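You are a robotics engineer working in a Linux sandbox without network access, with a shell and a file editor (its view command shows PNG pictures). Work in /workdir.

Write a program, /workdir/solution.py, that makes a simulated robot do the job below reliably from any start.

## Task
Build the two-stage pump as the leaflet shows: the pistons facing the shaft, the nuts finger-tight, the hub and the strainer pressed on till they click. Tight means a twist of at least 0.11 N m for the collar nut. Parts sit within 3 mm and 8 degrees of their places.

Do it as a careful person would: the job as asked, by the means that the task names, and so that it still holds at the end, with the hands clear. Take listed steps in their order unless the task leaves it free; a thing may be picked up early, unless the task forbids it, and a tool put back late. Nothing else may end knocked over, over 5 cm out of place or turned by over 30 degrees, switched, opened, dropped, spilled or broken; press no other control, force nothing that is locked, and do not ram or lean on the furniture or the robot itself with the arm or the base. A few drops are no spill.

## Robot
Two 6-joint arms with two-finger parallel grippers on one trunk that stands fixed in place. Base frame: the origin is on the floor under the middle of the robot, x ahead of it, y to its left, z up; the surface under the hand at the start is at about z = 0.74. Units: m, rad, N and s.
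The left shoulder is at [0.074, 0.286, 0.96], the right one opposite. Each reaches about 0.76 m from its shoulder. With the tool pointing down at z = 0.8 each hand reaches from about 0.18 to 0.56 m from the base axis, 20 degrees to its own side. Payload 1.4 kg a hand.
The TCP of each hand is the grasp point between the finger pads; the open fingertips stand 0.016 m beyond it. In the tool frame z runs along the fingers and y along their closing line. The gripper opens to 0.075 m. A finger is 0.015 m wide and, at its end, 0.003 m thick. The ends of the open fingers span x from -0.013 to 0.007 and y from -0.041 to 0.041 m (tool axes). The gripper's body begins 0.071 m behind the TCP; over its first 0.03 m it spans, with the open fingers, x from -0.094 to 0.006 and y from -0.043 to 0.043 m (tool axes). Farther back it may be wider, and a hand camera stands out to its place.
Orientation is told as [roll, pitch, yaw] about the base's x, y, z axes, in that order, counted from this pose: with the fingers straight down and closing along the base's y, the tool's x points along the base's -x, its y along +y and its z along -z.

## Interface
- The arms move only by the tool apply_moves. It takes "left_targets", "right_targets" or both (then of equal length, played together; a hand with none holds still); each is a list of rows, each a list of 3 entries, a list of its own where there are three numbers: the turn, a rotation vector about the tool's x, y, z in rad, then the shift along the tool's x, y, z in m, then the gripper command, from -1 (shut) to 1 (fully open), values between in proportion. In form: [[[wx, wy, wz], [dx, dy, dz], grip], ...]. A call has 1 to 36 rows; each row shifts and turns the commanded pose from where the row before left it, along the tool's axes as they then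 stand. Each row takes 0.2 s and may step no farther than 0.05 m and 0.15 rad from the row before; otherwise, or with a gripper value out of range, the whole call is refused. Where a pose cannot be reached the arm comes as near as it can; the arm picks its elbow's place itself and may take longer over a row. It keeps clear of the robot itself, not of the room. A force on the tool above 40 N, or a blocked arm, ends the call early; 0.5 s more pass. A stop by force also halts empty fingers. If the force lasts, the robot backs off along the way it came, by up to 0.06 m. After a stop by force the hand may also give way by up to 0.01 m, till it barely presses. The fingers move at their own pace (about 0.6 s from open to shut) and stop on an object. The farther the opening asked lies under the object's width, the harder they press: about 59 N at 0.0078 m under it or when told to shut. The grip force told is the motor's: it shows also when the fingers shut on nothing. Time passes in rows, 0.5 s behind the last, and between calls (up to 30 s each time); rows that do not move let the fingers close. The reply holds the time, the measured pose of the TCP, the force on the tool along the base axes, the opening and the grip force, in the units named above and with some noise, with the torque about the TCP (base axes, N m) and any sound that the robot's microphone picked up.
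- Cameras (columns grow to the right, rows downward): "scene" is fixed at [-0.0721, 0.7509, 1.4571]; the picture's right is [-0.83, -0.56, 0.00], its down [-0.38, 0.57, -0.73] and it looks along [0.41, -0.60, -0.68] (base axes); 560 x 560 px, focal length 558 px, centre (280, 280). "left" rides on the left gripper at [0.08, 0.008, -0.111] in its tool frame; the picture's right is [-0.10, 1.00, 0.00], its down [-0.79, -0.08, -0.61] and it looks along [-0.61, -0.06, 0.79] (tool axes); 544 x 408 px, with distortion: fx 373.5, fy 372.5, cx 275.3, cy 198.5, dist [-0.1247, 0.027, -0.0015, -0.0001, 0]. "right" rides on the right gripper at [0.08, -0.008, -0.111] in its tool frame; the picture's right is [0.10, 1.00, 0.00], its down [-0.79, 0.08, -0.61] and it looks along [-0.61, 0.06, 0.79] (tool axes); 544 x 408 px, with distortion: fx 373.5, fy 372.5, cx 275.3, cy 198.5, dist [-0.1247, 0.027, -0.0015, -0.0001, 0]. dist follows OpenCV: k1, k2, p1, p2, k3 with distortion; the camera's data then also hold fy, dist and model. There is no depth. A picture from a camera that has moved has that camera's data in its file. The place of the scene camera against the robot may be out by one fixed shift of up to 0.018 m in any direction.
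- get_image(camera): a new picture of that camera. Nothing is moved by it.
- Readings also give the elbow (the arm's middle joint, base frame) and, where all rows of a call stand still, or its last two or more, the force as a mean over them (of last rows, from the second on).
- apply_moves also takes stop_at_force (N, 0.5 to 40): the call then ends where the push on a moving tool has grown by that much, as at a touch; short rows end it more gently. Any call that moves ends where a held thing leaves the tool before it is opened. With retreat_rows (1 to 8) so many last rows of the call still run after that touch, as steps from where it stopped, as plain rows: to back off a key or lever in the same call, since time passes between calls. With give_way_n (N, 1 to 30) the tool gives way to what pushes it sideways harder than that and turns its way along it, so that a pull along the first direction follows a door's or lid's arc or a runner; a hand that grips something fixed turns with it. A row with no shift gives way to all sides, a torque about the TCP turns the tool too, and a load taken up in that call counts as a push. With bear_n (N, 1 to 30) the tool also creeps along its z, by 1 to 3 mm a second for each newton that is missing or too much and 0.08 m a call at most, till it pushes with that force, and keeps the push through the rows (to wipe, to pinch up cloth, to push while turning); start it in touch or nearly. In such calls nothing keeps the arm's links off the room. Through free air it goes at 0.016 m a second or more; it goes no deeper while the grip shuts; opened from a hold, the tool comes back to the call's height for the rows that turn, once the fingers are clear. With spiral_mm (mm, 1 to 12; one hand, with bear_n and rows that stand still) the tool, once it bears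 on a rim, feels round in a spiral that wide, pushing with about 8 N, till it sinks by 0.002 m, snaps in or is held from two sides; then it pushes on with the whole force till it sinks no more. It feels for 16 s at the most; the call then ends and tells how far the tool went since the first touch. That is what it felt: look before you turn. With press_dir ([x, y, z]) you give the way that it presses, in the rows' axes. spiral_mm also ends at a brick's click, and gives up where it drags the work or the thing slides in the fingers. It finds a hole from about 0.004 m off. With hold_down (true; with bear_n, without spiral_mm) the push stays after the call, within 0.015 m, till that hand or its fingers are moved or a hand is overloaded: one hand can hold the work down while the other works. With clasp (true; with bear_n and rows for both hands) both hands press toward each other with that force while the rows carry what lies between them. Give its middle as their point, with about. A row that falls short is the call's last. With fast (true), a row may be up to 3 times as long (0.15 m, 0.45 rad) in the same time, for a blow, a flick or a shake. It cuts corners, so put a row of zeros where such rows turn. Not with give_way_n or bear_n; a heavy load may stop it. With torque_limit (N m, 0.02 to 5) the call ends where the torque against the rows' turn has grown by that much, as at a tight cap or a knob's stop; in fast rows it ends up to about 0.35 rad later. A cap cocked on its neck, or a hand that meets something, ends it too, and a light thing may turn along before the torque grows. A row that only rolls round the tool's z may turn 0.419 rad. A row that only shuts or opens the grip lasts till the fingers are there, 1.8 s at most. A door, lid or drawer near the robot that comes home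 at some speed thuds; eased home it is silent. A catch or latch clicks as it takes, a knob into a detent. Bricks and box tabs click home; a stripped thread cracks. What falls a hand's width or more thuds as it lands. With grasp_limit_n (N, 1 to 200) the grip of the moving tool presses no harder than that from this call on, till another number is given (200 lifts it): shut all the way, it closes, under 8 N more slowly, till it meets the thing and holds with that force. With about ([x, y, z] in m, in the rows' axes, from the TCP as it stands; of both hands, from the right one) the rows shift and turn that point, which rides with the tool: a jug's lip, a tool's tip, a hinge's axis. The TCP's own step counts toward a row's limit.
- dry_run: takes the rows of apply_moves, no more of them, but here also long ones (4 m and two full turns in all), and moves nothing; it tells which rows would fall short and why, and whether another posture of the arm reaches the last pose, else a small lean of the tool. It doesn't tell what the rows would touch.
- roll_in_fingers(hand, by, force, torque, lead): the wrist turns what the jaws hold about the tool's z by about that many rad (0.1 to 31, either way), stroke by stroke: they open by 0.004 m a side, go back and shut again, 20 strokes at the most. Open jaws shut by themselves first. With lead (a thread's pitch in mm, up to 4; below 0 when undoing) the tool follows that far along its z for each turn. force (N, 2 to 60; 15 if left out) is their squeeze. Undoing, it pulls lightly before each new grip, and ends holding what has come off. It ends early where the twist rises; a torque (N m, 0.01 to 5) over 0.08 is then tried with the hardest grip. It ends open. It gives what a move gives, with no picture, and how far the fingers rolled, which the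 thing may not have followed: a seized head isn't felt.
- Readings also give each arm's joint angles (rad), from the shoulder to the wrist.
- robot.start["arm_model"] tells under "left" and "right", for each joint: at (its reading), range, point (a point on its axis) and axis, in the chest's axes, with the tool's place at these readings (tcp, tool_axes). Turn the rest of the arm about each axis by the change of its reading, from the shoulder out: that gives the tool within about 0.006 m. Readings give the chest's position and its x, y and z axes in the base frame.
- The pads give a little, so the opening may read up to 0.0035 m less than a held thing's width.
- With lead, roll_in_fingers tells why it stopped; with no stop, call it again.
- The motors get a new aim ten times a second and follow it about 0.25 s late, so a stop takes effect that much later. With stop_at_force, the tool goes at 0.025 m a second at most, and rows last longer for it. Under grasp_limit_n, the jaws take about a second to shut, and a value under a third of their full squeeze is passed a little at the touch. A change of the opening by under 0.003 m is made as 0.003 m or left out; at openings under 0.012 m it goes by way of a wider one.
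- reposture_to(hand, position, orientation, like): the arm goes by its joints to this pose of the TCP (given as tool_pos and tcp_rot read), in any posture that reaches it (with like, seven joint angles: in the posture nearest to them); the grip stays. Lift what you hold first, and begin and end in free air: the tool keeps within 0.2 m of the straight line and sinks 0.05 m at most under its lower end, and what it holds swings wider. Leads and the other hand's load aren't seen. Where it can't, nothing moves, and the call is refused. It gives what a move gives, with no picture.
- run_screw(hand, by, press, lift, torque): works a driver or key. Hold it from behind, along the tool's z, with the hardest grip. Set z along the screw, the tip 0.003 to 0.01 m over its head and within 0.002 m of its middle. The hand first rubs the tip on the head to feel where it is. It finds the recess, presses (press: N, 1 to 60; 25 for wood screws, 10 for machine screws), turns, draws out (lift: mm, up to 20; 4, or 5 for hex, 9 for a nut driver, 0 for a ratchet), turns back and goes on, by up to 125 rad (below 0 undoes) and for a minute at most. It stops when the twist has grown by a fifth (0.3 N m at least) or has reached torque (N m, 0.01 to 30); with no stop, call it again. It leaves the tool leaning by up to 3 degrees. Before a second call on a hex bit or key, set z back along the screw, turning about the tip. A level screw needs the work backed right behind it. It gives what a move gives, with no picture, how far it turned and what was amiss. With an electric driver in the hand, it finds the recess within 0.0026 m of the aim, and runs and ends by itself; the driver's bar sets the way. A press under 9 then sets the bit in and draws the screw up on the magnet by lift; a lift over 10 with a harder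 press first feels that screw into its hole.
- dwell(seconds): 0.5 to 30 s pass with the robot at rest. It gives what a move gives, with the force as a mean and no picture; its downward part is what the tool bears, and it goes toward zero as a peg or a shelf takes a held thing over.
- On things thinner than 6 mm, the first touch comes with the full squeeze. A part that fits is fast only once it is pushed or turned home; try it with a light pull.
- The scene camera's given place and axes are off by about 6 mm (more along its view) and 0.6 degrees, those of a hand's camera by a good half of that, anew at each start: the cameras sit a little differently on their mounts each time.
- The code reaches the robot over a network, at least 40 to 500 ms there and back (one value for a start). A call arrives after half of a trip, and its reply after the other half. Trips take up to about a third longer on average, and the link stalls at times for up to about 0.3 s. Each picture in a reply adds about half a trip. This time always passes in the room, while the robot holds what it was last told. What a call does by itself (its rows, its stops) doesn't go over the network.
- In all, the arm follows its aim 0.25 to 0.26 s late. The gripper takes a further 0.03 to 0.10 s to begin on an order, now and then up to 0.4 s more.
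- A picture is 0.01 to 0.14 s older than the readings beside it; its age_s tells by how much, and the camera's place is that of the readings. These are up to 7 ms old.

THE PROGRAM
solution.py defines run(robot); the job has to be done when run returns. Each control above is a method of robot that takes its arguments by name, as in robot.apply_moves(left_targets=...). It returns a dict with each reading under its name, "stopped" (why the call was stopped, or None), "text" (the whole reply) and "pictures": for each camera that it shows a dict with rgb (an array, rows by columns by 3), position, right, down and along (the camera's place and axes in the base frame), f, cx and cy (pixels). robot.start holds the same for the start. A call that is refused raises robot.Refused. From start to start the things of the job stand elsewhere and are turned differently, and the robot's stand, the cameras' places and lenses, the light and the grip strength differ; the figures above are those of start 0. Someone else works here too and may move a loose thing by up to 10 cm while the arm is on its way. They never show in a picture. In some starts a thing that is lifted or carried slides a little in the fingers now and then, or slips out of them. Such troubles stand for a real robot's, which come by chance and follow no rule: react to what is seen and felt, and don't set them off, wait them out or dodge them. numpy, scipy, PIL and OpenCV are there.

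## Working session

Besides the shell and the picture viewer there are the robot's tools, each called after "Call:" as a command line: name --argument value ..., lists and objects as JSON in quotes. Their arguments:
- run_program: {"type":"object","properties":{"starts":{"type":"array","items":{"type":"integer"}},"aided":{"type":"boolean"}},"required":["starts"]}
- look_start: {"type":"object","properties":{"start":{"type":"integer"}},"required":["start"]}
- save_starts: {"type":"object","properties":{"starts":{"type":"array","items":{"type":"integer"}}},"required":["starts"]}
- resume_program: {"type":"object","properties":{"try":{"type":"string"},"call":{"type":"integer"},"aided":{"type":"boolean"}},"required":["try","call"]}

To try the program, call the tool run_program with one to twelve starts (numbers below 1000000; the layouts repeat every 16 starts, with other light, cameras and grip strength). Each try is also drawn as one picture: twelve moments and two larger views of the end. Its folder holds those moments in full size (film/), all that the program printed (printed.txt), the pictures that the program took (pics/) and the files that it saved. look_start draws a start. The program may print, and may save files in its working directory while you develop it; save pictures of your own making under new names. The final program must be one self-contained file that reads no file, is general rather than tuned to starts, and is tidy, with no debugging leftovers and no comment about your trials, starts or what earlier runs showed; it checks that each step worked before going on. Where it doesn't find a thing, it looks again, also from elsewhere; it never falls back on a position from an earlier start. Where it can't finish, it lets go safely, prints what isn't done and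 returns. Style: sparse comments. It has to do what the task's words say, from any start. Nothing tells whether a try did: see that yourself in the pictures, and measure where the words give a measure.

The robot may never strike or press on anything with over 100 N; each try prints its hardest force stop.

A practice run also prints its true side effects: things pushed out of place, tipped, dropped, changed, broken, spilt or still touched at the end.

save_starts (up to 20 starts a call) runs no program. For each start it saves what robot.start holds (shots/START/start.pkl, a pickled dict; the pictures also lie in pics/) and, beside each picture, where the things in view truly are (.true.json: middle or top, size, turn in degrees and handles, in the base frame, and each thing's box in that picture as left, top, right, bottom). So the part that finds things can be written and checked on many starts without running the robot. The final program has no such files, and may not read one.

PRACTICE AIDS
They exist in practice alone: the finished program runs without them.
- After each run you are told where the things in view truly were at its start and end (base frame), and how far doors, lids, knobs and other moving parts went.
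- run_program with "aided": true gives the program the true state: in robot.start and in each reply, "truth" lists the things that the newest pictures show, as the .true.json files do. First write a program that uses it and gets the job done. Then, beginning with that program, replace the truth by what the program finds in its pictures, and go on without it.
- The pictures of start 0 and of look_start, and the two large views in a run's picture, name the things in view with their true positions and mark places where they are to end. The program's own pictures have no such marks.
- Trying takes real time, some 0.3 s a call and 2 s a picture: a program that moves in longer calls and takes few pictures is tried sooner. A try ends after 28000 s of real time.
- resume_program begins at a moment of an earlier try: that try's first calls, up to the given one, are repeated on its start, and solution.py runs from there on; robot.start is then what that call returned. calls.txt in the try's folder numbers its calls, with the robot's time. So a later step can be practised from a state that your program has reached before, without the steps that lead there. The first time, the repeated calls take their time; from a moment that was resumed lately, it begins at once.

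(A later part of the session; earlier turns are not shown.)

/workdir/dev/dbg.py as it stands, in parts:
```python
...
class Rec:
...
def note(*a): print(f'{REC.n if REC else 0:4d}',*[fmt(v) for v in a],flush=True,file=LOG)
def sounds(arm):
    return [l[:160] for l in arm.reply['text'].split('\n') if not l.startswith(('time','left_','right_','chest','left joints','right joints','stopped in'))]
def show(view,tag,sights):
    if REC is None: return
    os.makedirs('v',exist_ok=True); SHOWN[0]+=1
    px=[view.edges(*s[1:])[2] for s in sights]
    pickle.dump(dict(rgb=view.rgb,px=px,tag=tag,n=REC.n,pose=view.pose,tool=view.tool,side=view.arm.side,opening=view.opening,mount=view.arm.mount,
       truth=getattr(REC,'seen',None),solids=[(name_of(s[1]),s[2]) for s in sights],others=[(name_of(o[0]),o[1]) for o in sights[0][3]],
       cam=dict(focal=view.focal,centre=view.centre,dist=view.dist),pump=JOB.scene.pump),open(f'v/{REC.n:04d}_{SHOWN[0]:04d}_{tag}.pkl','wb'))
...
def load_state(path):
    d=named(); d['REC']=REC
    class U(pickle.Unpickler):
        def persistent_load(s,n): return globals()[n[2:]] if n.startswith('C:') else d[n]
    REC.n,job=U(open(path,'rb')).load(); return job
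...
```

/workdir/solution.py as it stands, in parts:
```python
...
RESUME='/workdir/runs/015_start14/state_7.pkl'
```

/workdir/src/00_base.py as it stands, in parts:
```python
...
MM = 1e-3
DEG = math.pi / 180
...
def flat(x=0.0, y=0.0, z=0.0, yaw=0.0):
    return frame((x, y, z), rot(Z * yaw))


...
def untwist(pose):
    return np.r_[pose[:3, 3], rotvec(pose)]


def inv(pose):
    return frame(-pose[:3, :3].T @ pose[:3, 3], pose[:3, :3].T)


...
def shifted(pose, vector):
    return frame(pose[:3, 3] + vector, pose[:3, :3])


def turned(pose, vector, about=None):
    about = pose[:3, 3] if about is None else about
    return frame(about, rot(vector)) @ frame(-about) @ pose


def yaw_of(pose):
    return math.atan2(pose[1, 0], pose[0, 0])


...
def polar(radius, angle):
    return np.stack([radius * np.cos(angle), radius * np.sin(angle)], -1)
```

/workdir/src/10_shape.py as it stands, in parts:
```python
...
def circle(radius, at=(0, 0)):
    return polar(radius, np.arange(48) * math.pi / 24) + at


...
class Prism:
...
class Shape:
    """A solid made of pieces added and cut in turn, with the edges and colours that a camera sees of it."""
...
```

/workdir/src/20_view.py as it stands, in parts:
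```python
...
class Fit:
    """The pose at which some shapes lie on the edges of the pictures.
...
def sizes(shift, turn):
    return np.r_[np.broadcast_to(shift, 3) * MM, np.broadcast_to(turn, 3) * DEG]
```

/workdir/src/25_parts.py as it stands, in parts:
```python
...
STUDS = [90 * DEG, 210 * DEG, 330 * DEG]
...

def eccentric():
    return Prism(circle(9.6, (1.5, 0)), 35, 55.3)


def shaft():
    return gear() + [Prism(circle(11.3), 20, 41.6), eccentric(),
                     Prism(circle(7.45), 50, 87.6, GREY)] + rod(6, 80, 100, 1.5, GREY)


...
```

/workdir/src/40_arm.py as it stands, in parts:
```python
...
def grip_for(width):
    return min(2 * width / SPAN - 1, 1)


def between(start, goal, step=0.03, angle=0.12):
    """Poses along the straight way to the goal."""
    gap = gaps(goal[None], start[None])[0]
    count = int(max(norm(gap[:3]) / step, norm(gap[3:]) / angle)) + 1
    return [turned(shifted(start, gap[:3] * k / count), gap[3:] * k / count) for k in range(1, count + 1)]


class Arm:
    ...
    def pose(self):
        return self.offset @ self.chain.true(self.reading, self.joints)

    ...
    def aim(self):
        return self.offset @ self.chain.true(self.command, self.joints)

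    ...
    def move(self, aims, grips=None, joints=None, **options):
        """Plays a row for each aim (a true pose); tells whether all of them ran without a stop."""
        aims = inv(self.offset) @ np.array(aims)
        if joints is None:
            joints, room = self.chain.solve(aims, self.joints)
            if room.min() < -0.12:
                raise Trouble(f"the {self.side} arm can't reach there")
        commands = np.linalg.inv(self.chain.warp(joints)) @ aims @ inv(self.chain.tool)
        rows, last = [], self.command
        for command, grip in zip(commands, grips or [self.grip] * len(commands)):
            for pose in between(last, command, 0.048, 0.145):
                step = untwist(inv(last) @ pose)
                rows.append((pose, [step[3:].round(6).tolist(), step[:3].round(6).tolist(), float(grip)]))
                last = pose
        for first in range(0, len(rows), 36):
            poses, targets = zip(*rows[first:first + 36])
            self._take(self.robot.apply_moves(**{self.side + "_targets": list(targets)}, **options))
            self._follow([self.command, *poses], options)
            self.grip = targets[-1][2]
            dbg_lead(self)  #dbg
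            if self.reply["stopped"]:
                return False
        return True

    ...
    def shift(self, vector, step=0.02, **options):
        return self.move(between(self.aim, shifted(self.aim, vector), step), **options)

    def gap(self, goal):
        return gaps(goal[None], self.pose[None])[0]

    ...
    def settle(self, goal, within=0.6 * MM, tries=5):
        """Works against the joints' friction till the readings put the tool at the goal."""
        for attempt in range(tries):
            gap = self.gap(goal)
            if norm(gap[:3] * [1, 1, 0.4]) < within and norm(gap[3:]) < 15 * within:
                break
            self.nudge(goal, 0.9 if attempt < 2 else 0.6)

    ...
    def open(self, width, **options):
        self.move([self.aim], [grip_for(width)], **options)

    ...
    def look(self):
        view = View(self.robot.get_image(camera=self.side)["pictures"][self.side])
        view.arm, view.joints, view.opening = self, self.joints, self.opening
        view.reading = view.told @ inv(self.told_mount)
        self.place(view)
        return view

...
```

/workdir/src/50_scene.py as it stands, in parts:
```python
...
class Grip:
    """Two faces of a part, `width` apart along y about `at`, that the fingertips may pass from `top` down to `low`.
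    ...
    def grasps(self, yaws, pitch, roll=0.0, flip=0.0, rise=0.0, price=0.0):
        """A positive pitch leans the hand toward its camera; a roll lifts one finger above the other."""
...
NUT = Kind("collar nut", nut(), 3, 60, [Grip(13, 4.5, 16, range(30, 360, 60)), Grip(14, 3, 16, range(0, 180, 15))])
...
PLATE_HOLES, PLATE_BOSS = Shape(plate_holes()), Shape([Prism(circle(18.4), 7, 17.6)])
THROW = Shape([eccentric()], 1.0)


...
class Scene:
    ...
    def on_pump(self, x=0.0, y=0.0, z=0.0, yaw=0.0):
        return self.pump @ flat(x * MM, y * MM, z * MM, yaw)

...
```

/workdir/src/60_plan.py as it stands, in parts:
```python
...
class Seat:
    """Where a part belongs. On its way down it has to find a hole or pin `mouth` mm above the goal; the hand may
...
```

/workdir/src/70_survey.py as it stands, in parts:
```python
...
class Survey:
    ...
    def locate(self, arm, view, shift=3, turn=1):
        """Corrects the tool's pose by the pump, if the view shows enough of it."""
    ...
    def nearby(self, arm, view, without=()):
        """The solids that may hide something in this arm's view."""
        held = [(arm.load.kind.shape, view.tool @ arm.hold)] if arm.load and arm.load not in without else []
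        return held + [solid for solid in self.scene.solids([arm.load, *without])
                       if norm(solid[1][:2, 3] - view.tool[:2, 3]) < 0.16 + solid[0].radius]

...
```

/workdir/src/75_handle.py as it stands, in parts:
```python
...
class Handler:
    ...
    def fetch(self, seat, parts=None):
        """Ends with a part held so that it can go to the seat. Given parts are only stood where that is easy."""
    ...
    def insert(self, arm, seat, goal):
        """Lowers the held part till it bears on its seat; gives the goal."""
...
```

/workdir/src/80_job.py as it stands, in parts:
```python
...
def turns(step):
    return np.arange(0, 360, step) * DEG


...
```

```bash
cd /workdir; cat src/55_detect.py; cat runs/016*/log.txt | cut -c1-260 | tail -50; ls start0 start0/pics
```

```text
# ---------------------------------------------------------------- finding parts in a picture

EDGE_SAMPLES, TINT_SAMPLES, TILE = 56, 12, 24
SHIFTS = np.mgrid[-12:13:2, -12:13:2].reshape(2, -1).T


def spaced(weights, count):
    total = np.cumsum(weights)
    return np.searchsorted(total, (np.arange(count) + 0.5) * total[-1] / count)


@functools.cache
def looks(kind, rest, elevation):
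    """Poses of a resting part at many turns, with the edges and tints that a camera on the -x side sees of each."""
    shape, pose = kind.shape, kind.rests[rest]
    period = 2 * math.pi if rest else 0 if kind is PLATE else kind.period
    count = int(period * max(shape.radius, 0.02) / (0.0055 if period < math.pi else 0.008)) + 1
    rows = []
    for yaw in np.arange(count) * period / count:
        placed = flat(yaw=yaw) @ pose
        middle = carry(placed, shape.middle)
        eye = carry(inv(placed), middle + 0.27 * rot(Y * elevation * DEG) @ -X)
        edges = shape.outline(eye)
        length = norm(np.cross(shape.tangents[edges], unit(eye - shape.points[edges])))
        edges = edges[spaced(shape.weights[edges] ** 2 * length, EDGE_SAMPLES)]
        tints = shape.true_colours(eye, placed[2, :3])
        tints = tints if len(tints) else np.array([0])
        tints = tints[spaced(np.bincount(shape.patches[tints])[shape.patches[tints]] ** -0.7, TINT_SAMPLES)]
        points = carry(placed, np.vstack([shape.points[edges], shape.spots[tints]])) - middle
        rows.append((shifted(placed, -middle), middle[2], points, shape.tangents[edges] @ placed[:3, :3].T,
                     shape.colours[tints]))
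    return [np.array(column) for column in zip(*rows)]


def unexplained(view, known):
    """The picture's layers without the edges of the known solids."""
    layers = view.layers()
    marks = np.zeros((8, *layers.shape[1:]), np.uint8)
    for shape, pose in known:
        _, _, pixels, normals, _ = view.edges(shape, pose)
        marks[layer_of(normals), pixels[:, 1].round().astype(int), pixels[:, 0].round().astype(int)] = 1
    marks = np.array([cv2.dilate(mark, np.ones((7, 7))) for mark in marks]) > 0
    marks = marks | np.roll(marks, 1, 0) | np.roll(marks, -1, 0)
    layers[:8][marks] = np.minimum(layers[:8][marks], 0.15)
    layers[8:] -= 1
    return layers


def suspects(view, wanted, known, area):
    """Rough poses, with scores, at which the wanted (kind, rest) pairs match the picture."""
    view = view.shrunk(min(1.0, (view.pose[2, 3] - TABLE) / 0.26))
    layers, eye, border = unexplained(view, known), view.pose[:3, 3], 16
    busy = cv2.blur((layers[:8].max(0) > 0.6).astype(np.float32), (2 * TILE, 2 * TILE)) > 0.05
    layers = np.pad(layers.astype(np.float32), ((0, 0), (border, border), (border, border)))
    strides = np.array([1, layers.shape[2]])
    weights = np.r_[np.full(EDGE_SAMPLES, 1 / EDGE_SAMPLES), np.full(TINT_SAMPLES, 0.3 / TINT_SAMPLES)].astype(np.float32)
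    tiles = np.mgrid[TILE // 2:busy.shape[1]:TILE, TILE // 2:busy.shape[0]:TILE].reshape(2, -1).T
    tiles = tiles[busy[tiles[:, 1], tiles[:, 0]]]
    spots, found = view.on_level(tiles, TABLE + 0.012), []
    for tile, spot in zip(tiles, spots):
        ray = unit(spot - eye)
        if norm(spot - eye) > 0.43 or not area(spot):
            continue
        bearing = flat(yaw=math.atan2(ray[1], ray[0]))
        sets = [looks(kind, rest, 8 * round(math.asin(-ray[2]) / DEG / 8)) for kind, rest in wanted]
        poses, heights, points, tangents, tints = (np.concatenate(column) for column in zip(*sets))
        heights = heights + TABLE + 0.003
        points = carry(bearing, points) + (eye + ray * ((heights - eye[2]) / ray[2])[:, None])[:, None]
        pixels, normals, _ = view.normals(points[:, :EDGE_SAMPLES], carry(bearing, tangents))
        pixels = np.concatenate([pixels, view.pixels(points[:, EDGE_SAMPLES:])], 1)
        seen = view.shows(pixels, 0)
        cells = np.round(pixels + border).astype(int) @ strides + np.c_[layer_of(normals), tints] * layers[0].size
        cells = np.where(seen, cells, 0)
        scores = np.einsum("ij,ijk->ik", weights * seen, layers.take(cells[..., None] + SHIFTS @ strides, mode="clip"))
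        scores /= np.maximum(seen @ weights / weights.sum(), 0.7)[:, None]
        first = 0
        for (kind, rest), one in zip(wanted, sets):
            own = scores[first:first + len(one[0])]
            k, shift = np.unravel_index(own.argmax(), own.shape)
            if own[k, shift] > 0.38:
                middle = view.on_level(tile + SHIFTS[shift], heights[first + k])[0]
                found.append((own[k, shift], kind, rest, shifted(bearing @ poses[first + k], middle)))
            first += len(own)
    kept = []
    for suspect in sorted(found, key=lambda row: -row[0]):
        score, kind, _, pose = suspect
        near = [other for other in kept if norm(other[3][:3, 3] - pose[:3, 3]) < 0.012]
        if not any(other[1] is kind or other[0] > score + 0.15 for other in near):
            kept.append(suspect)
    return kept


def tint_match(view, kind, pose, others):
    """How well the part's coloured faces show their colours; the worst face counts most."""
    shape = kind.shape
    index = shape.true_colours(carry(inv(pose), view.pose[:3, 3]), pose[2, :3])
    index = index[view.clear(carry(pose, shape.spots[index] + shape.spot_normals[index] * 1.5 * MM), others)]
    columns, rows = view.pixels(carry(pose, shape.spots[index])).T.round().astype(int)
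    shown = view.tints[shape.colours[index] - WARM, rows % view.rgb.shape[0], columns % view.rgb.shape[1]]
    patches = shape.patches[index]
    return min([(shown[patches == patch].sum() + 3) / ((patches == patch).sum() + 3) for patch in set(patches)] + [1])


def refit(view, kind, pose, others, spread):
    """Fits a resting part whose place is known to about `spread` mm."""
    middle = carry(pose, kind.shape.middle)
    if tilt_of(pose) < 0.5:
        sigma = sizes((spread, spread, 2), (0, 0, 6 if kind.period and kind is not PLATE else 0))
    else:
        sigma = sizes((spread, spread, 3), 4)
    far = 2.6 * spread * MM * view.focal[0] / norm(middle - view.pose[:3, 3])
    return Fit([(view, kind.shape, pose, others)], frame(middle), sigma, [reach for reach in (12, 7, 4) if reach < far] + [3, 2])


def spin_scores(view, marks, poses, others):
    """How much of the marks is seen in the picture, for each of their poses."""
    scores = []
    for pose in poses:
        _, _, pixels, normals, weight = view.edges(marks, pose, others)
        offsets, strength = view.crossings(pixels, normals, 2) if len(weight) else (np.zeros((0, 1)), 0)
        scores.append(weight @ ((strength * np.exp(-0.5 * offsets ** 2)).max(1) - 0.15))
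    return np.array(scores)


def spin_plate(view, part, others):
    """Turns the port plate's model till its holes lie on those in the pictures."""
    yaws, level = np.arange(120) * 3 * DEG, part.pose @ flat(yaw=-yaw_of(part.pose))
    boss = [(PLATE_BOSS, part.pose)]
    part.spins = 0.7 * part.spins + spin_scores(view, PLATE_HOLES, [level @ flat(yaw=yaw) for yaw in yaws], others + boss)
    part.pose = level @ flat(yaw=yaws[part.spins.argmax()])
    part.pose = Fit([(view, PLATE_HOLES, part.pose, others + boss)], part.pose, sizes(0, (0, 0, 2)), (3, 2)).move @ part.pose


def sightings(view, scene, wanted):
    """The parts that a picture shows, the surest first."""
    known, found, eye = scene.fixed(), [], view.pose[:3, 3]
    for _, kind, _, rough in suspects(view, wanted, known, scene.in_reach):
        middle = carry(rough, X * -1.5 * MM if kind is PISTON else kind.shape.middle)
        for pose in [rough] + [turned(rough, Z * math.pi, middle)] * (kind is PISTON or kind is STRAINER and tilt_of(rough) > 1):
            for placed in scene.footings(kind, pose, eye):
                fit = refit(view, kind, placed, known, 2)
                part = Part(kind, fit.move @ placed)
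                part.lift, part.range = fit.state[2], norm(middle - eye)
                part.belief = (min(fit.quality, fit.weakest + 0.12) - 0.25) * math.sqrt(min(fit.count, 500)) / 5
                if part.belief > 0.25:
                    part.belief *= min(1, 1.4 * tint_match(view, kind, part.pose, known)) ** 2
                    found += [part] * bool(part.belief > 0.25)
    kept = []
    for part in sorted(found, key=lambda part: -part.belief):
        cloud = carry(part.pose, part.kind.cloud)
        outlines = [cv2.convexHull(view.pixels(carry(other.pose, other.kind.shape.hull)).astype(np.float32))
                    for other in kept if other.kind is not BOARD or part.kind is BOARD or part.middle[2] < TABLE + 0.02]
        samples = view.pixels(cloud[::max(1, len(cloud) // 40)]).tolist()
        if np.mean([any(cv2.pointPolygonTest(outline, sample, False) > 0 for outline in outlines) for sample in samples]) < 0.45:
            kept.append(part)
    return kept


def take_stock(view, scene, close=False):
    """Updates the loose parts by a picture; a close one is trusted over what was known. Returns those it shows."""
    wanted = [(kind, rest) for kind in KINDS if len(scene.fitted(kind)) < kind.count for rest in range(len(kind.rests))]
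    seen, shifts = [], []
    for new in sightings(view, scene, wanted):
        new.pose = shifted(new.pose, -Z * new.lift * new.upright)
        twins = [part for part in scene.guesses if part.kind is new.kind and part not in seen and not part.fitted
                 and norm(part.middle - new.middle) < 0.018 and part.pose[:3, 2] @ new.pose[:3, 2] > 0.9]
        part = twins[0] if twins else new
        if twins:
            shifts.append(new.middle - part.middle)
            if new.range < part.range or close and new.range < 0.3:
                spin = yaw_of(inv(new.pose) @ part.pose) * new.upright
                rest = wrap(spin, part.kind.period) if part.kind.period and part.kind is not PLATE else 0
                part.pose = new.pose @ flat(yaw=spin - rest)
                part.range = new.range
            part.belief, part.lift = min(part.belief + new.belief, 5), new.lift
        else:
            scene.guesses.append(new)
        if part.kind is PLATE:
            new.spins = part.spins
            spin_plate(view, new, scene.fixed())
            part.spins, part.pose = new.spins, part.pose @ flat(yaw=yaw_of(inv(part.pose) @ new.pose))
        seen.append(part)
    for part in [part for part in scene.guesses if not part.fitted and part not in seen]:
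        if close and shifts and norm(part.middle - view.tool[:3, 3]) < 0.16 and not scene.by_pump(part):
            part.pose = shifted(part.pose, np.median(shifts, 0) * [1, 1, 0])
        others = scene.solids([part] + [other for other in scene.parts if other not in seen and not other.fitted
                                        and norm(other.middle - part.middle) < 0.02])
        if norm(part.middle - view.pose[:3, 3]) < 0.36 and view.clear(carry(part.pose, part.kind.crown), others).mean() > 0.85:
            if refit(view, part.kind, part.pose, others, 3).quality < 0.35:
                part.belief = part.belief * 0.4 - 0.3
    scene.sort_out()
    return seen
 397 collar nut left 0.221 True tool [7.0 0.0] [0.368 -0.098 0.748] 13
 399   pump 0.566 165 [-0.3 0.7 -1.3 -2.6 6.4 4.9] [1.3 0.8 1.9 12.9 10.2 8.4]
 399   seen collar nut [1.2 0.5 -0.0 0.0 -0.0 74.0]
 401   part 0.696 0.636 140 [-0.2 0.1 -0.5 0.0 -0.0 -44.5]
 410   closed 12 13 [-0.6 0.3 -0.3 1.8 -2.1 -0.7] [1.300 -0.300 0.900]
 412   held 0.665 72.8 [0.357 -0.064 0.368 -0.056 -1.437 0.296] wide 0.668 [0.2 -0.1 0.5 -0.0 -10.6 1.5]
 414   pump 0.581 820 [2.0 -0.2 0.5 4.0 7.7 -2.1] [0.2 0.2 0.2 2.1 1.9 1.8]
 414   held 0.561 73.7 [0.1 0.0 -0.1 0.1 -2.3 1.9] wide 0.579 [0.1 0.0 -0.1 0.3 -20.8 6.0]
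 414   align [0.1 -3.4 -0.6 2.4 10.2 -4.3]
 417   pump 0.579 813 [-0.4 -0.6 -0.1 0.8 2.1 -1.8] [0.2 0.2 0.2 2.1 1.9 1.8]
 417   held 0.559 72.8 [0.0 -0.0 -0.0 0.1 -1.8 1.2] wide 0.564 [-0.0 0.0 0.0 0.3 -16.6 3.7]
 417   align [-1.2 -0.2 1.0 3.9 -0.7 -2.9]
 426   pump 0.567 821 [0.705 0.353 0.043 0.882 0.894 -0.107] [0.2 0.2 0.2 2.0 1.9 1.8]
 426   held 0.524 72.8 [0.039 -0.035 -0.072 -0.001 -0.968 -0.854] wide 0.539 [0.2 -0.0 -0.2 -0.0 -9.6 -1.2]
 426   align [0.4 0.4 1.0 4.7 0.4 0.5]
 430   press 6.87 [0.2 0.0 -6.1 1.1 -4.3 -1.7] [-0.5 -0.3 7.3] 
 430 in h 6.87 [0.2 0.0 -6.1 1.1 -4.3 -1.7] F [-0.5 -0.3 7.3] T 0.04 -0.04 -0.05 op 12 50.7  {"left joints allow a turn about the tool's z of": [1.92, -2.269]}
 431 pressed h 6.85 [0.1 -0.0 -6.3 1.1 -4.3 -1.7] F [-0.8 -0.1 5.1] T -0.03 -0.06 -0.01 op 12 51.2  {"left joints allow a turn about the tool's z of": [1.92, -2.269]}
 432   pump 0.567 826 [-0.1 0.6 -0.3 1.7 1.9 0.2] [0.2 0.2 0.2 2.0 1.9 1.8]
 432   held 0.548 72.8 [-0.023 -0.020 -0.078 0.027 -1.364 -1.089] wide 0.566 [0.4 -0.0 -0.5 0.4 -31.2 -0.7]
 432 ([0.4, 0.147, 0.841], 179.0, 0)
 433 turned h 6.50 [1.3 0.3 -6.5 8.7 10.4 1036.0] F [-1.9 0.0 -0.3] T -0.07 -0.01 0.01 op 12 51.1  {"left joints allow a turn about the tool's z of": [0.873, -3.316]}
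 434   pump 0.617 726 [-1.0 0.3 0.1 7.7 -4.1 1.7] [0.2 0.2 0.2 3.1 1.6 1.9]
 434   held 0.578 72.8 [0.1 -0.0 0.1 -0.1 -0.9 -2.2] wide 0.592 [0.1 -0.0 0.1 -0.1 -16.1 -4.3]
 434 ([0.4, 0.147, 0.841], 120.0, 0)
 438 ([0.4, 0.147, 0.841], 120.0, 0)
 439 shut h 4.92 [0.4 0.4 -4.9 17.9 5.6 -3.0] F [1.200 -0.900 0.500] T 0 0.03 -0.02 op 17.3 10.4  {"left joints allow a turn about the tool's z of": [1.92, -2.269]}
 440 turned h 2.78 [-0.0 0.0 -2.3 28.0 7.8 1026.0] F [0.1 -1.6 4.3] T 0.03 -0.01 0.03 op 17 9.7  {"left joints allow a turn about the tool's z of": [0.873, -3.316]}
 441   pump 0.603 693 [0.0 -0.6 0.4 4.6 -1.6 0.5] [0.2 0.2 0.2 3.1 1.6 1.9]
 441   held 0.0818 89.7 [-0.2 -0.0 -0.1 -0.1 0.4 -1.7] wide 0.505 [1.6 -0.1 4.4 0.4 4.9 3.0]
 441 ([0.4, 0.147, 0.841], 78.0, 0)
 445 ([0.4, 0.147, 0.841], 77.0, 0)
 446 shut h 7.01 [-0.2 0.7 -6.9 29.4 6.6 -21.8] F [0.700 -1.200 0.900] T -0.02 0.01 -0.02 op 17 9.6  {"left joints allow a turn about the tool's z of": [1.92, -2.094]}
 447 turned h 5.13 [0.3 -0.3 -5.0 39.3 -0.8 1014.4] F [-0.500 -0.100 1.000] T 0.01 0.01 0 op 17 10  {"left joints allow a turn about the tool's z of": [0.873, -3.316]}
 448   pump 0.606 672 [0.1 -0.2 0.1 3.1 -0.1 -0.4] [0.2 0.2 0.2 3.1 1.7 1.9]
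 448   held 0.487 87.7 [1.240 -0.118 1.204 0.172 0.828 1.369] wide 0.491 [1.1 -0.1 1.5 0.5 -1.2 9.6]
 448 ([0.4, 0.147, 0.84], 18.0, 0)
 452 ([0.4, 0.147, 0.84], 18.0, 0)
 453 shut h 5.17 [-0.4 0.6 -5.2 39.4 8.4 -31.6] F [1.300 0.300 -0.200] T 0 0.04 -0.01 op 17 10.5  {"left joints allow a turn about the tool's z of": [1.92, -2.094]}
 455 rolled h 2.04 [-1.8 -3.5 -2.0 187.2 -97.5 -1592.6] F [-2.2 0.3 -0.9] T -0.01 0.07 -0.02 op 21 9.2 fingers rolled: 1.571 strokes: 2 stopped: the grip shut on nothing {'fingers rolled': 1.571, 'strokes': 2}
 456 ([0.4, 0.147, 0.84], -72.0, 0)
 457 rolled h 2.05 [-1.8 -3.5 -2.0 187.2 -97.5 -1592.6] F [-0.300 0.200 -1.400] T 0.04 0.11 -0.03 op 21 10 fingers rolled: 0.0 strokes: 0 stopped: the jaws are shut, and hold nothing {'fingers rolled': 0.0, 'strokes': 0}
 458 ([0.4, 0.147, 0.84], -72.0, 0)
 459 rolled h 2.04 [-1.8 -3.5 -2.0 187.4 -98.8 -1590.7] F [-0.200 -0.100 -1.300] T 0.06 0.09 -0.02 op 21 9.6 fingers rolled: 0.0 strokes: 0 stopped: the jaws are shut, and hold nothing {'fingers rolled': 0.0, 'strokes': 0}
 460 ([0.4, 0.147, 0.84], -72.0, 0)
start0:
pics

start0/pics:
000_left.json
000_left.png
000_right.json
000_right.png
000_scene.json
000_scene.png
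```

View /workdir/start0/pics/000_scene.png

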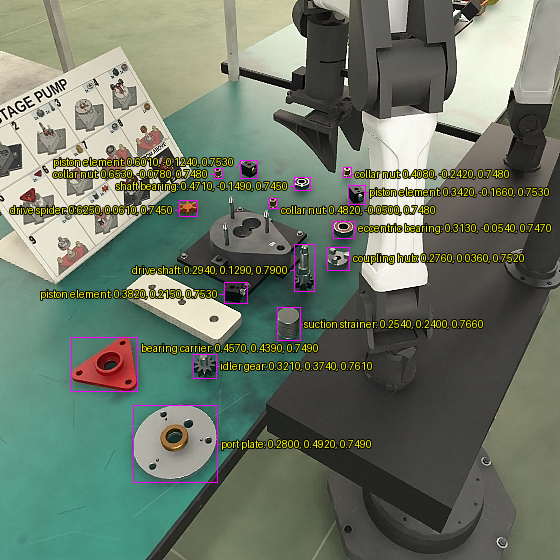

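```bash
cd /workdir; ls runs/016*/ runs/016*/pics | head -60; cat runs/016*/printed.txt | head -30; cat runs/016*/mycalls.txt | tail -32 | cut -c1-250; cat dev/vv.py; ls tmp | head -50
```

```text
runs/016_start14/:
calls.txt
film
film.png
log.txt
mycalls.txt
pics
printed.txt
solution.py
v

runs/016_start14/pics:
441_left.json
441_left.png
444_left.json
444_left.png
446_left.json
446_left.png
457_left.json
457_left.png
459_left.json
459_left.png
462_left.json
462_left.png
471_left.json
471_left.png
478_left.json
478_left.png
480_left.json
480_left.png
484_left.json
484_left.png
487_left.json
487_left.png
491_left.json
491_left.png
494_left.json
494_left.png
498_left.json
498_left.png
503_left.json
503_left.png
505_left.json
505_left.png
507_left.json
507_left.png
s: [0.279, 0.386, 0.0, 1.934, 0.667, 1.497, 1.365]
left_elbow: [0.1748, 0.2669, 1.205]
right_tool_pos: [0.1942, -0.5129, 0.9522]
right_tcp_rot: [-0.026, -0.018, -1.037]
right_wrist_force: [0.9, -0.5, -0.3]
right_mean force: [-0.06, 0.12, 0.03]
right_wrist_torque: [-0.04, -0.01, -0.04]
right_opening: 0.0318
right_grip_force: 0.1
right_joint angles: [-0.997, 0.08, 0.0, 1.85, 1.194, 1.599, 0.04]
right_elbow: [0.0819, -0.334, 1.2231]
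chest position: [-0.0, 0.0, 0.9602]
chest axes: [[1.0, 0.0, 0.0], [0.0, 1.0, 0.0], [0.0, 0.0, 1.0]]
fingers rolled: 1.571
strokes: 2
stopped: the grip shut on nothing
: [0.279, 0.387, 0.0, 1.934, 0.667, 1.497, 1.365]
left_elbow: [0.1748, 0.2669, 1.205]
right_tool_pos: [0.1942, -0.5129, 0.9522]
right_tcp_rot: [-0.026, -0.018, -1.037]
right_wrist_force: [0.1, 0.1, 0.5]
right_mean force: [0.15, 0.0, 0.17]
right_wrist_torque: [-0.03, 0.0, 0.0]
right_opening: 0.0318
right_grip_force: 0.0
right_joint angles: [-0.997, 0.08, 0.0, 1.85, 1.194, 1.599, 0.04]
right_elbow: [0.0819, -0.334, 1.2231]
chest position: [-0.0, 0.0, 0.9602]
chest axes: [[1.0, 0.0, 0.0], [0.0, 1.0, 0.0], [0.0, 0.0, 1.0]]
fingers rolled: 0.0
440 apply_moves left rows 8 {'bear_n': 3, 'press_dir': [0.12761, -0.00017, 0.99182]} cpu 0.01 wall 1.74 sim 2.3 | [0.3988, 0.1461, 0.8489] [0.1, -1.6, 4.3] [0.03, -0.01, 0.03] op 0.017 |  
      lead [-0.9 -1.4 -1.1 10.0 -6.7 -12.7]
441 get_image  rows 0 {'camera': 'left'} cpu 0.00 wall 0.90 sim 0.0 | None None None op None |  
442 apply_moves left rows 1 {} cpu 0.55 wall 1.20 sim 2.0 | [0.3991, 0.1467, 0.8488] [-0.3, -1.7, 1.2] [0.0, -0.01, 0.02] op 0.017 |  
      lead [-0.3 -0.6 0.5 5.1 -2.8 -2.4]
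443 apply_moves left rows 1 {} cpu 0.00 wall 0.77 sim 1.4 | [0.3999, 0.1471, 0.8492] [-1.5, 1.1, -0.8] [0.0, -0.01, -0.06] op 0.021 |  
      lead [-1.1 -1.0 0.1 4.0 -1.7 -2.6]
444 apply_moves left rows 8 {} cpu 0.00 wall 1.04 sim 2.4 | [0.3967, 0.1467, 0.8497] [2.1, -0.1, 0.5] [-0.01, 0.02, -0.02] op 0.021 |  
      lead [-0.9 -1.6 -0.2 3.1 -5.0 9.7]
445 get_image  rows 0 {'camera': 'left'} cpu 0.00 wall 0.81 sim 0.0 | None None None op None |  
446 apply_moves left rows 1 {} cpu 0.00 wall 0.96 sim 1.6 | [0.3953, 0.1453, 0.8496] [0.7, -1.2, 0.9] [-0.02, 0.01, -0.02] op 0.017 |  
      lead [0.5 -0.3 -0.1 9.8 -8.6 2.9]
447 apply_moves left rows 8 {'bear_n': 3, 'press_dir': [0.13788, 0.00893, 0.99041]} cpu 0.01 wall 2.13 sim 2.4 | [0.3988, 0.1477, 0.8474] [-0.5, -0.1, 1.0] [0.01, 0.01, 0.0] op 0.017 |  
      lead [-0.2 -1.7 0.0 9.1 -10.7 -8.0]
448 get_image  rows 0 {'camera': 'left'} cpu 0.00 wall 0.93 sim 0.0 | None None None op None |  
449 apply_moves left rows 1 {} cpu 0.26 wall 1.08 sim 1.6 | [0.399, 0.1485, 0.8474] [-2.7, 0.7, 1.0] [0.02, -0.01, 0.0] op 0.017 |  
      lead [-0.2 -0.8 0.1 7.2 -4.7 -6.1]
450 apply_moves left rows 1 {} cpu 0.00 wall 0.73 sim 0.9 | [0.4002, 0.1486, 0.8472] [0.4, -1.1, 0.1] [-0.03, 0.02, 0.0] op 0.021 |  
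      lead [-1.5 -0.9 0.3 5.1 -4.5 -3.1]
451 apply_moves left rows 8 {} cpu 0.01 wall 1.22 sim 2.4 | [0.3949, 0.1468, 0.8467] [1.7, -1.0, 0.4] [-0.01, 0.03, -0.02] op 0.021 |  
      lead [-0.4 -1.1 1.1 1.6 -6.4 7.7]
452 get_image  rows 0 {'camera': 'left'} cpu 0.00 wall 0.87 sim 0.0 | None None None op None |  
453 apply_moves left rows 1 {} cpu 0.00 wall 1.00 sim 1.6 | [0.3946, 0.1461, 0.8466] [1.3, 0.3, -0.2] [0.0, 0.04, -0.01] op 0.017 |  
      lead [-0.1 -0.5 1.2 5.8 -8.6 3.5]
454 apply_moves left rows 1 {} cpu 0.00 wall 0.81 sim 1.5 | [0.395, 0.1469, 0.8464] [0.1, -0.7, -0.9] [-0.01, -0.01, 0.03] op 0.021 |  
      lead [-0.5 -1.4 1.4 3.9 -7.6 3.1]
455 roll_in_fingers  rows 0 {'hand': 'left', 'by': 12, 'force': 15, 'torque': 0.15, 'lead': 1.25} cpu 0.00 wall 45.29 sim 20.5 | [0.1942, -0.5129, 0.9522] [0.9, -0.5, -0.3] [-0.04, -0.01, -0.04] op 0.0318 | the grip shut on nothing ['fingers rolled: 
456 get_image  rows 0 {'camera': 'left'} cpu 0.00 wall 2.64 sim 0.0 | None None None op None |  
457 roll_in_fingers  rows 0 {'hand': 'left', 'by': 12, 'force': 15, 'torque': 0.15, 'lead': 1.25} cpu 0.00 wall 13.08 sim 2.6 | [0.1942, -0.5129, 0.9522] [0.1, 0.1, 0.5] [-0.03, 0.0, 0.0] op 0.0318 | the jaws are shut, and hold nothing ['fingers roll
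458 get_image  rows 0 {'camera': 'left'} cpu 0.00 wall 2.23 sim 0.0 | None None None op None |  
459 roll_in_fingers  rows 0 {'hand': 'left', 'by': 12, 'force': 15, 'torque': 0.15, 'lead': 1.25} cpu 0.00 wall 14.91 sim 2.7 | [0.1942, -0.5129, 0.9522] [0.7, -0.6, -0.3] [0.01, 0.01, 0.0] op 0.0318 | the jaws are shut, and hold nothing ['fingers ro
460 get_image  rows 0 {'camera': 'left'} cpu 0.01 wall 2.15 sim 0.0 | None None None op None |  
import sys; sys.path.insert(0,'/workdir/dev')
from dl import *
# usage: vv.py RUN[_start] name-substrings... [-r radius] [-n cols] [-s scale] [-c] (clean too)
a=sys.argv[1:]; opt={'-r':0,'-n':3,'-s':0}
clean='-c' in a; a=[x for x in a if x!='-c']
for k in opt:
    if k in a: i=a.index(k); opt[k]=float(a[i+1]); del a[i:i+2]
d=sorted(glob.glob('/workdir/runs/%s*'%(a[0] if '_' in a[0] else '%03d_'%int(a[0]))))[0]
fs=[f for p in a[1:] for f in sorted(glob.glob(d+'/v/*')) if (('%04d_'%int(p.split(':')[0]) in f.split('/')[-1][:5] and p.partition(':')[2] in f) if p[0].isdigit() else p in f.split('/')[-1])]
ims=[]
for f in fs:
    v=pickle.load(open(f,'rb')); px=np.vstack(v['px']+[np.zeros((0,2))])
    if opt['-r']:
        r=opt['-r']; s=opt['-s'] or 210/r; c=(px.min(0)+px.max(0))/2 if len(px) else np.array([272,150]); im=crop(v['rgb'],c,r,s); q=(c+r-px)*s
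    else:
        s=opt['-s'] or 1; im=cv2.resize(v['rgb'][:300],None,fx=s,fy=s,interpolation=cv2.INTER_CUBIC)[::-1,::-1].copy(); q=np.array(im.shape[1::-1])-1-((px+.5)*s-.5)
    if clean: ims.append(im.copy())
    for u in np.round(q).astype(int):
        if 0<=u[0]<im.shape[1] and 0<=u[1]<im.shape[0]: im[u[1]:u[1]+1+(s>2.5),u[0]:u[0]+1+(s>2.5)]=(255,255,0)
    cv2.putText(im,f.split('/')[-1][:-4],(3,12),0,.4,(255,80,255),1); ims.append(im)
mont(ims,int(opt['-n']),'/workdir/tmp/v.png'); print(len(ims))
a.png
a.txt
b.png
b.txt
cal14.pkl
kin14.pkl
m0.png
m1.png
m2.png
m3.png
mont.py
old_job.py
p1.txt
p2.txt
pumps.pkl
rows.pkl
tr.py
v.png
```

```bash
cd /workdir; python - <<'P'
import re
s=open('src/40_arm.py').read()
s=s.replace('''        rows, last = [], self.command
''','''        rows, last, pace = [], self.command, 3 if options.get("fast") else 1
''').replace("between(last, command, 0.048, 0.145)","between(last, command, 0.048 * pace, 0.145 * pace)")
open('src/40_arm.py','w').write(s)
s=open('src/25_parts.py').read()
s=s.replace('''def eccentric():
    return Prism(circle(9.6, (1.5, 0)), 35, 55.3)


''','').replace("Prism(circle(11.3), 20, 41.6), eccentric(),","Prism(circle(11.3), 20, 41.6), Prism(circle(9.6, (1.5, 0)), 35, 55.3),")
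open('src/25_parts.py','w').write(s)
s=open('src/50_scene.py').read()
s=s.replace("THROW = Shape([eccentric()], 1.0)\n","")
open('src/50_scene.py','w').write(s)
P
cat > dev/n2.py <<'P'
def tr(name):
    return [(t['centre'],t['yaw'],t['tilt']) for t in (REC.seen or []) if t['name']==name and t['centre'][2]>.8]
def st(arm,want,tag):
    r=arm.reply; note(tag,arm.gap(want)*1e3,'F',arm.force,'T',r[arm.side+'_wrist_torque'],'op',arm.opening*1e3,r[arm.side+'_grip_force'],'t',r['time_s'],sounds(arm))
def run(robot):
    global REC,JOB
    REC=Rec(robot); JOB=job=load_state(RESUME); h=job.handler
    seat=Seat(NUT,[job.scene.on_pump(*polar(47,STUDS[0]),86,y) for y in turns(15)],9,9)
    plan=h.fetch(seat); arm=plan.arm; part=plan.part
    goal=h.insert(arm,seat,plan.goal)
    axis=goal[:3,3]; aim=arm.aim
    arm.move([turned(aim,-Z*k*7.5*DEG,axis) for k in range(1,9)]); st(arm,aim,'first')
    height=h.height(arm,goal); note('h',height*1e3)
    arm.open(.022); arm.load=None; part.pose=arm.pose@arm.hold; part.fitted=True
    grasp=Grip(13,7,16).grasps([0],7*DEG)[0].pose
    base=flat(*axis[:2],goal[2,3],yaw_of(turned(aim,-Z*60*DEG)@inv(grasp)))
    def tool(a,hh): return base@flat(z=hh,yaw=-a)@grasp
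    def see():
        v=arm.look(); job.survey.locate(arm,v)
        best=None
        for z in (0,3,6):
            for y in (0,20,40):
                p=goal@flat(z=z*MM,yaw=y*DEG); f=Fit([(v,NUT.shape,p,job.survey.nearby(arm,v,[part]))],p,sizes((.4,.4,3),(0,0,15)),(5,3,2))
                if best is None or f.quality>best[0]: best=(f.quality,untwist(inv(goal)@f.move@p),f.move@p)
        note('   nut',best[0],best[1]*1e3,tr('collar nut')); show(v,'nut',[(v,NUT.shape,best[2],())]); return best[1][2]
    arm.settle(tool(0,height)); height=see()
    bias=arm.aim[:3,3]-arm.pose[:3,3]; bias*=.5
    def arc(a,b,hh,n): return [shifted(tool(a+(b-a)*k/n,hh),bias) for k in range(1,n+1)]
    S=120*DEG; OP,CL=grip_for(.022),grip_for(.0115); a=0; done=False
    for i in range(12):
        aims=[];grips=[]
        for j in range(1 if i<2 else 2):
            back=arc(a,-S,height,5); fore=arc(-S,0,height,5)
            aims+=[arm.aim if not aims else aims[-1]]+back+[back[-1]]+fore; grips+=[OP]*6+[CL]*6
        ok=arm.move(aims,grips,fast=True,torque_limit=0.12); st(arm,tool(0,height),'fast%d'%i)
        height=see()
        if not ok or height<1.2*MM: break
    for lim,cl in [(.1,CL)]*5+[(.15,-1),(.15,-1),(.25,-1),(.25,-1),(.4,-1)]:
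        a=-yaw_of(inv(base)@arm.pose@inv(grasp))
        arm.open(.022); n=math.floor((a+S+.1)/(60*DEG)); a2=a-n*60*DEG
        if n>0: arm.move(arc(a,a2,height,8*n))
        arm.move([arm.aim],[cl]); st(arm,tool(a2,height),'shut')
        ok=arm.move(arc(a2,0,height,int(-a2/.08)+1),torque_limit=lim); st(arm,tool(a2,height),'slow %.2f'%lim)
        height=see()
    arm.open(.022); see(); arm.shift(Z*.03); see()
P
./mk dbg n2 -r 15:7
```

```text
015_start14 [' 397 STATE 7 real 1033 s sim 767\n']
2228 lines
```

Call:
resume_program --try "015_start14" --call 397 --aided true

```text
start 14: the program ran to its end; ended at 979 s after 103 calls; force stops 0; side effects: none; picture: runs/017_start14/film.png
truly, at the start (base frame, m): drive shaft middle [0.227, 0.158, 0.79], turned 148.0 degrees; idler gear middle [0.548, 0.054, 0.761], turned 108.0 degrees; port plate middle [0.286, 0.496, 0.749], turned 122.0 degrees; eccentric bearing middle [0.397, -0.045, 0.747], turned 6.0 degrees; piston element middle [0.461, -0.041, 0.753], turned -49.0 degrees; piston element middle [0.32, -0.213, 0.753], turned -37.0 degrees; piston element middle [0.549, -0.282, 0.753], turned -162.0 degrees; bearing carrier middle [0.502, 0.439, 0.749], turned -40.0 degrees; shaft bearing middle [0.545, 0.093, 0.745], turned 174.0 degrees; bronze spacer middle [0.284, -0.121, 0.745], turned -106.0 degrees; drive spider middle [0.538, -0.023, 0.745], turned -85.0 degrees; collar nut middle [0.352, -0.262, 0.748], turned -139.0 degrees; collar nut middle [0.359, -0.11, 0.748], turned -127.0 degrees; collar nut middle [0.55, -0.142, 0.748], turned 19.0 degrees; coupling hub middle [0.55, 0.253, 0.752], turned -149.0 degrees; suction strainer middle [0.218, 0.028, 0.766],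 turned -68.0 degrees
truly, at the end (base frame, m): drive shaft middle [0.4, 0.1, 0.811], turned 166.0 degrees; port plate middle [0.401, 0.1, 0.793], turned -90.0 degrees; piston element middle [0.4, 0.142, 0.805], turned 90.0 degrees; piston element middle [0.364, 0.079, 0.805], turned -151.0 degrees; bearing carrier middle [0.4, 0.112, 0.828], turned -90.0 degrees; shaft bearing middle [0.545, 0.093, 0.745], turned 174.0 degrees; bronze spacer middle [0.284, -0.121, 0.745], turned -106.0 degrees; drive spider middle [0.538, -0.023, 0.745], turned -85.0 degrees; collar nut middle [0.352, -0.262, 0.748], turned -139.0 degrees; collar nut middle [0.4, 0.147, 0.834], turned 45.0 degrees; collar nut middle [0.55, -0.142, 0.748], turned 19.0 degrees; coupling hub middle [0.55, 0.253, 0.752], turned -149.0 degrees; suction strainer middle [0.218, 0.028, 0.766], turned -68.0 degrees; gear board middle [0.39, 0.29, 0.75], turned -90.0 degrees; leaflet middle [0.715, 0.115, 0.873], turned -96.0 degrees
```

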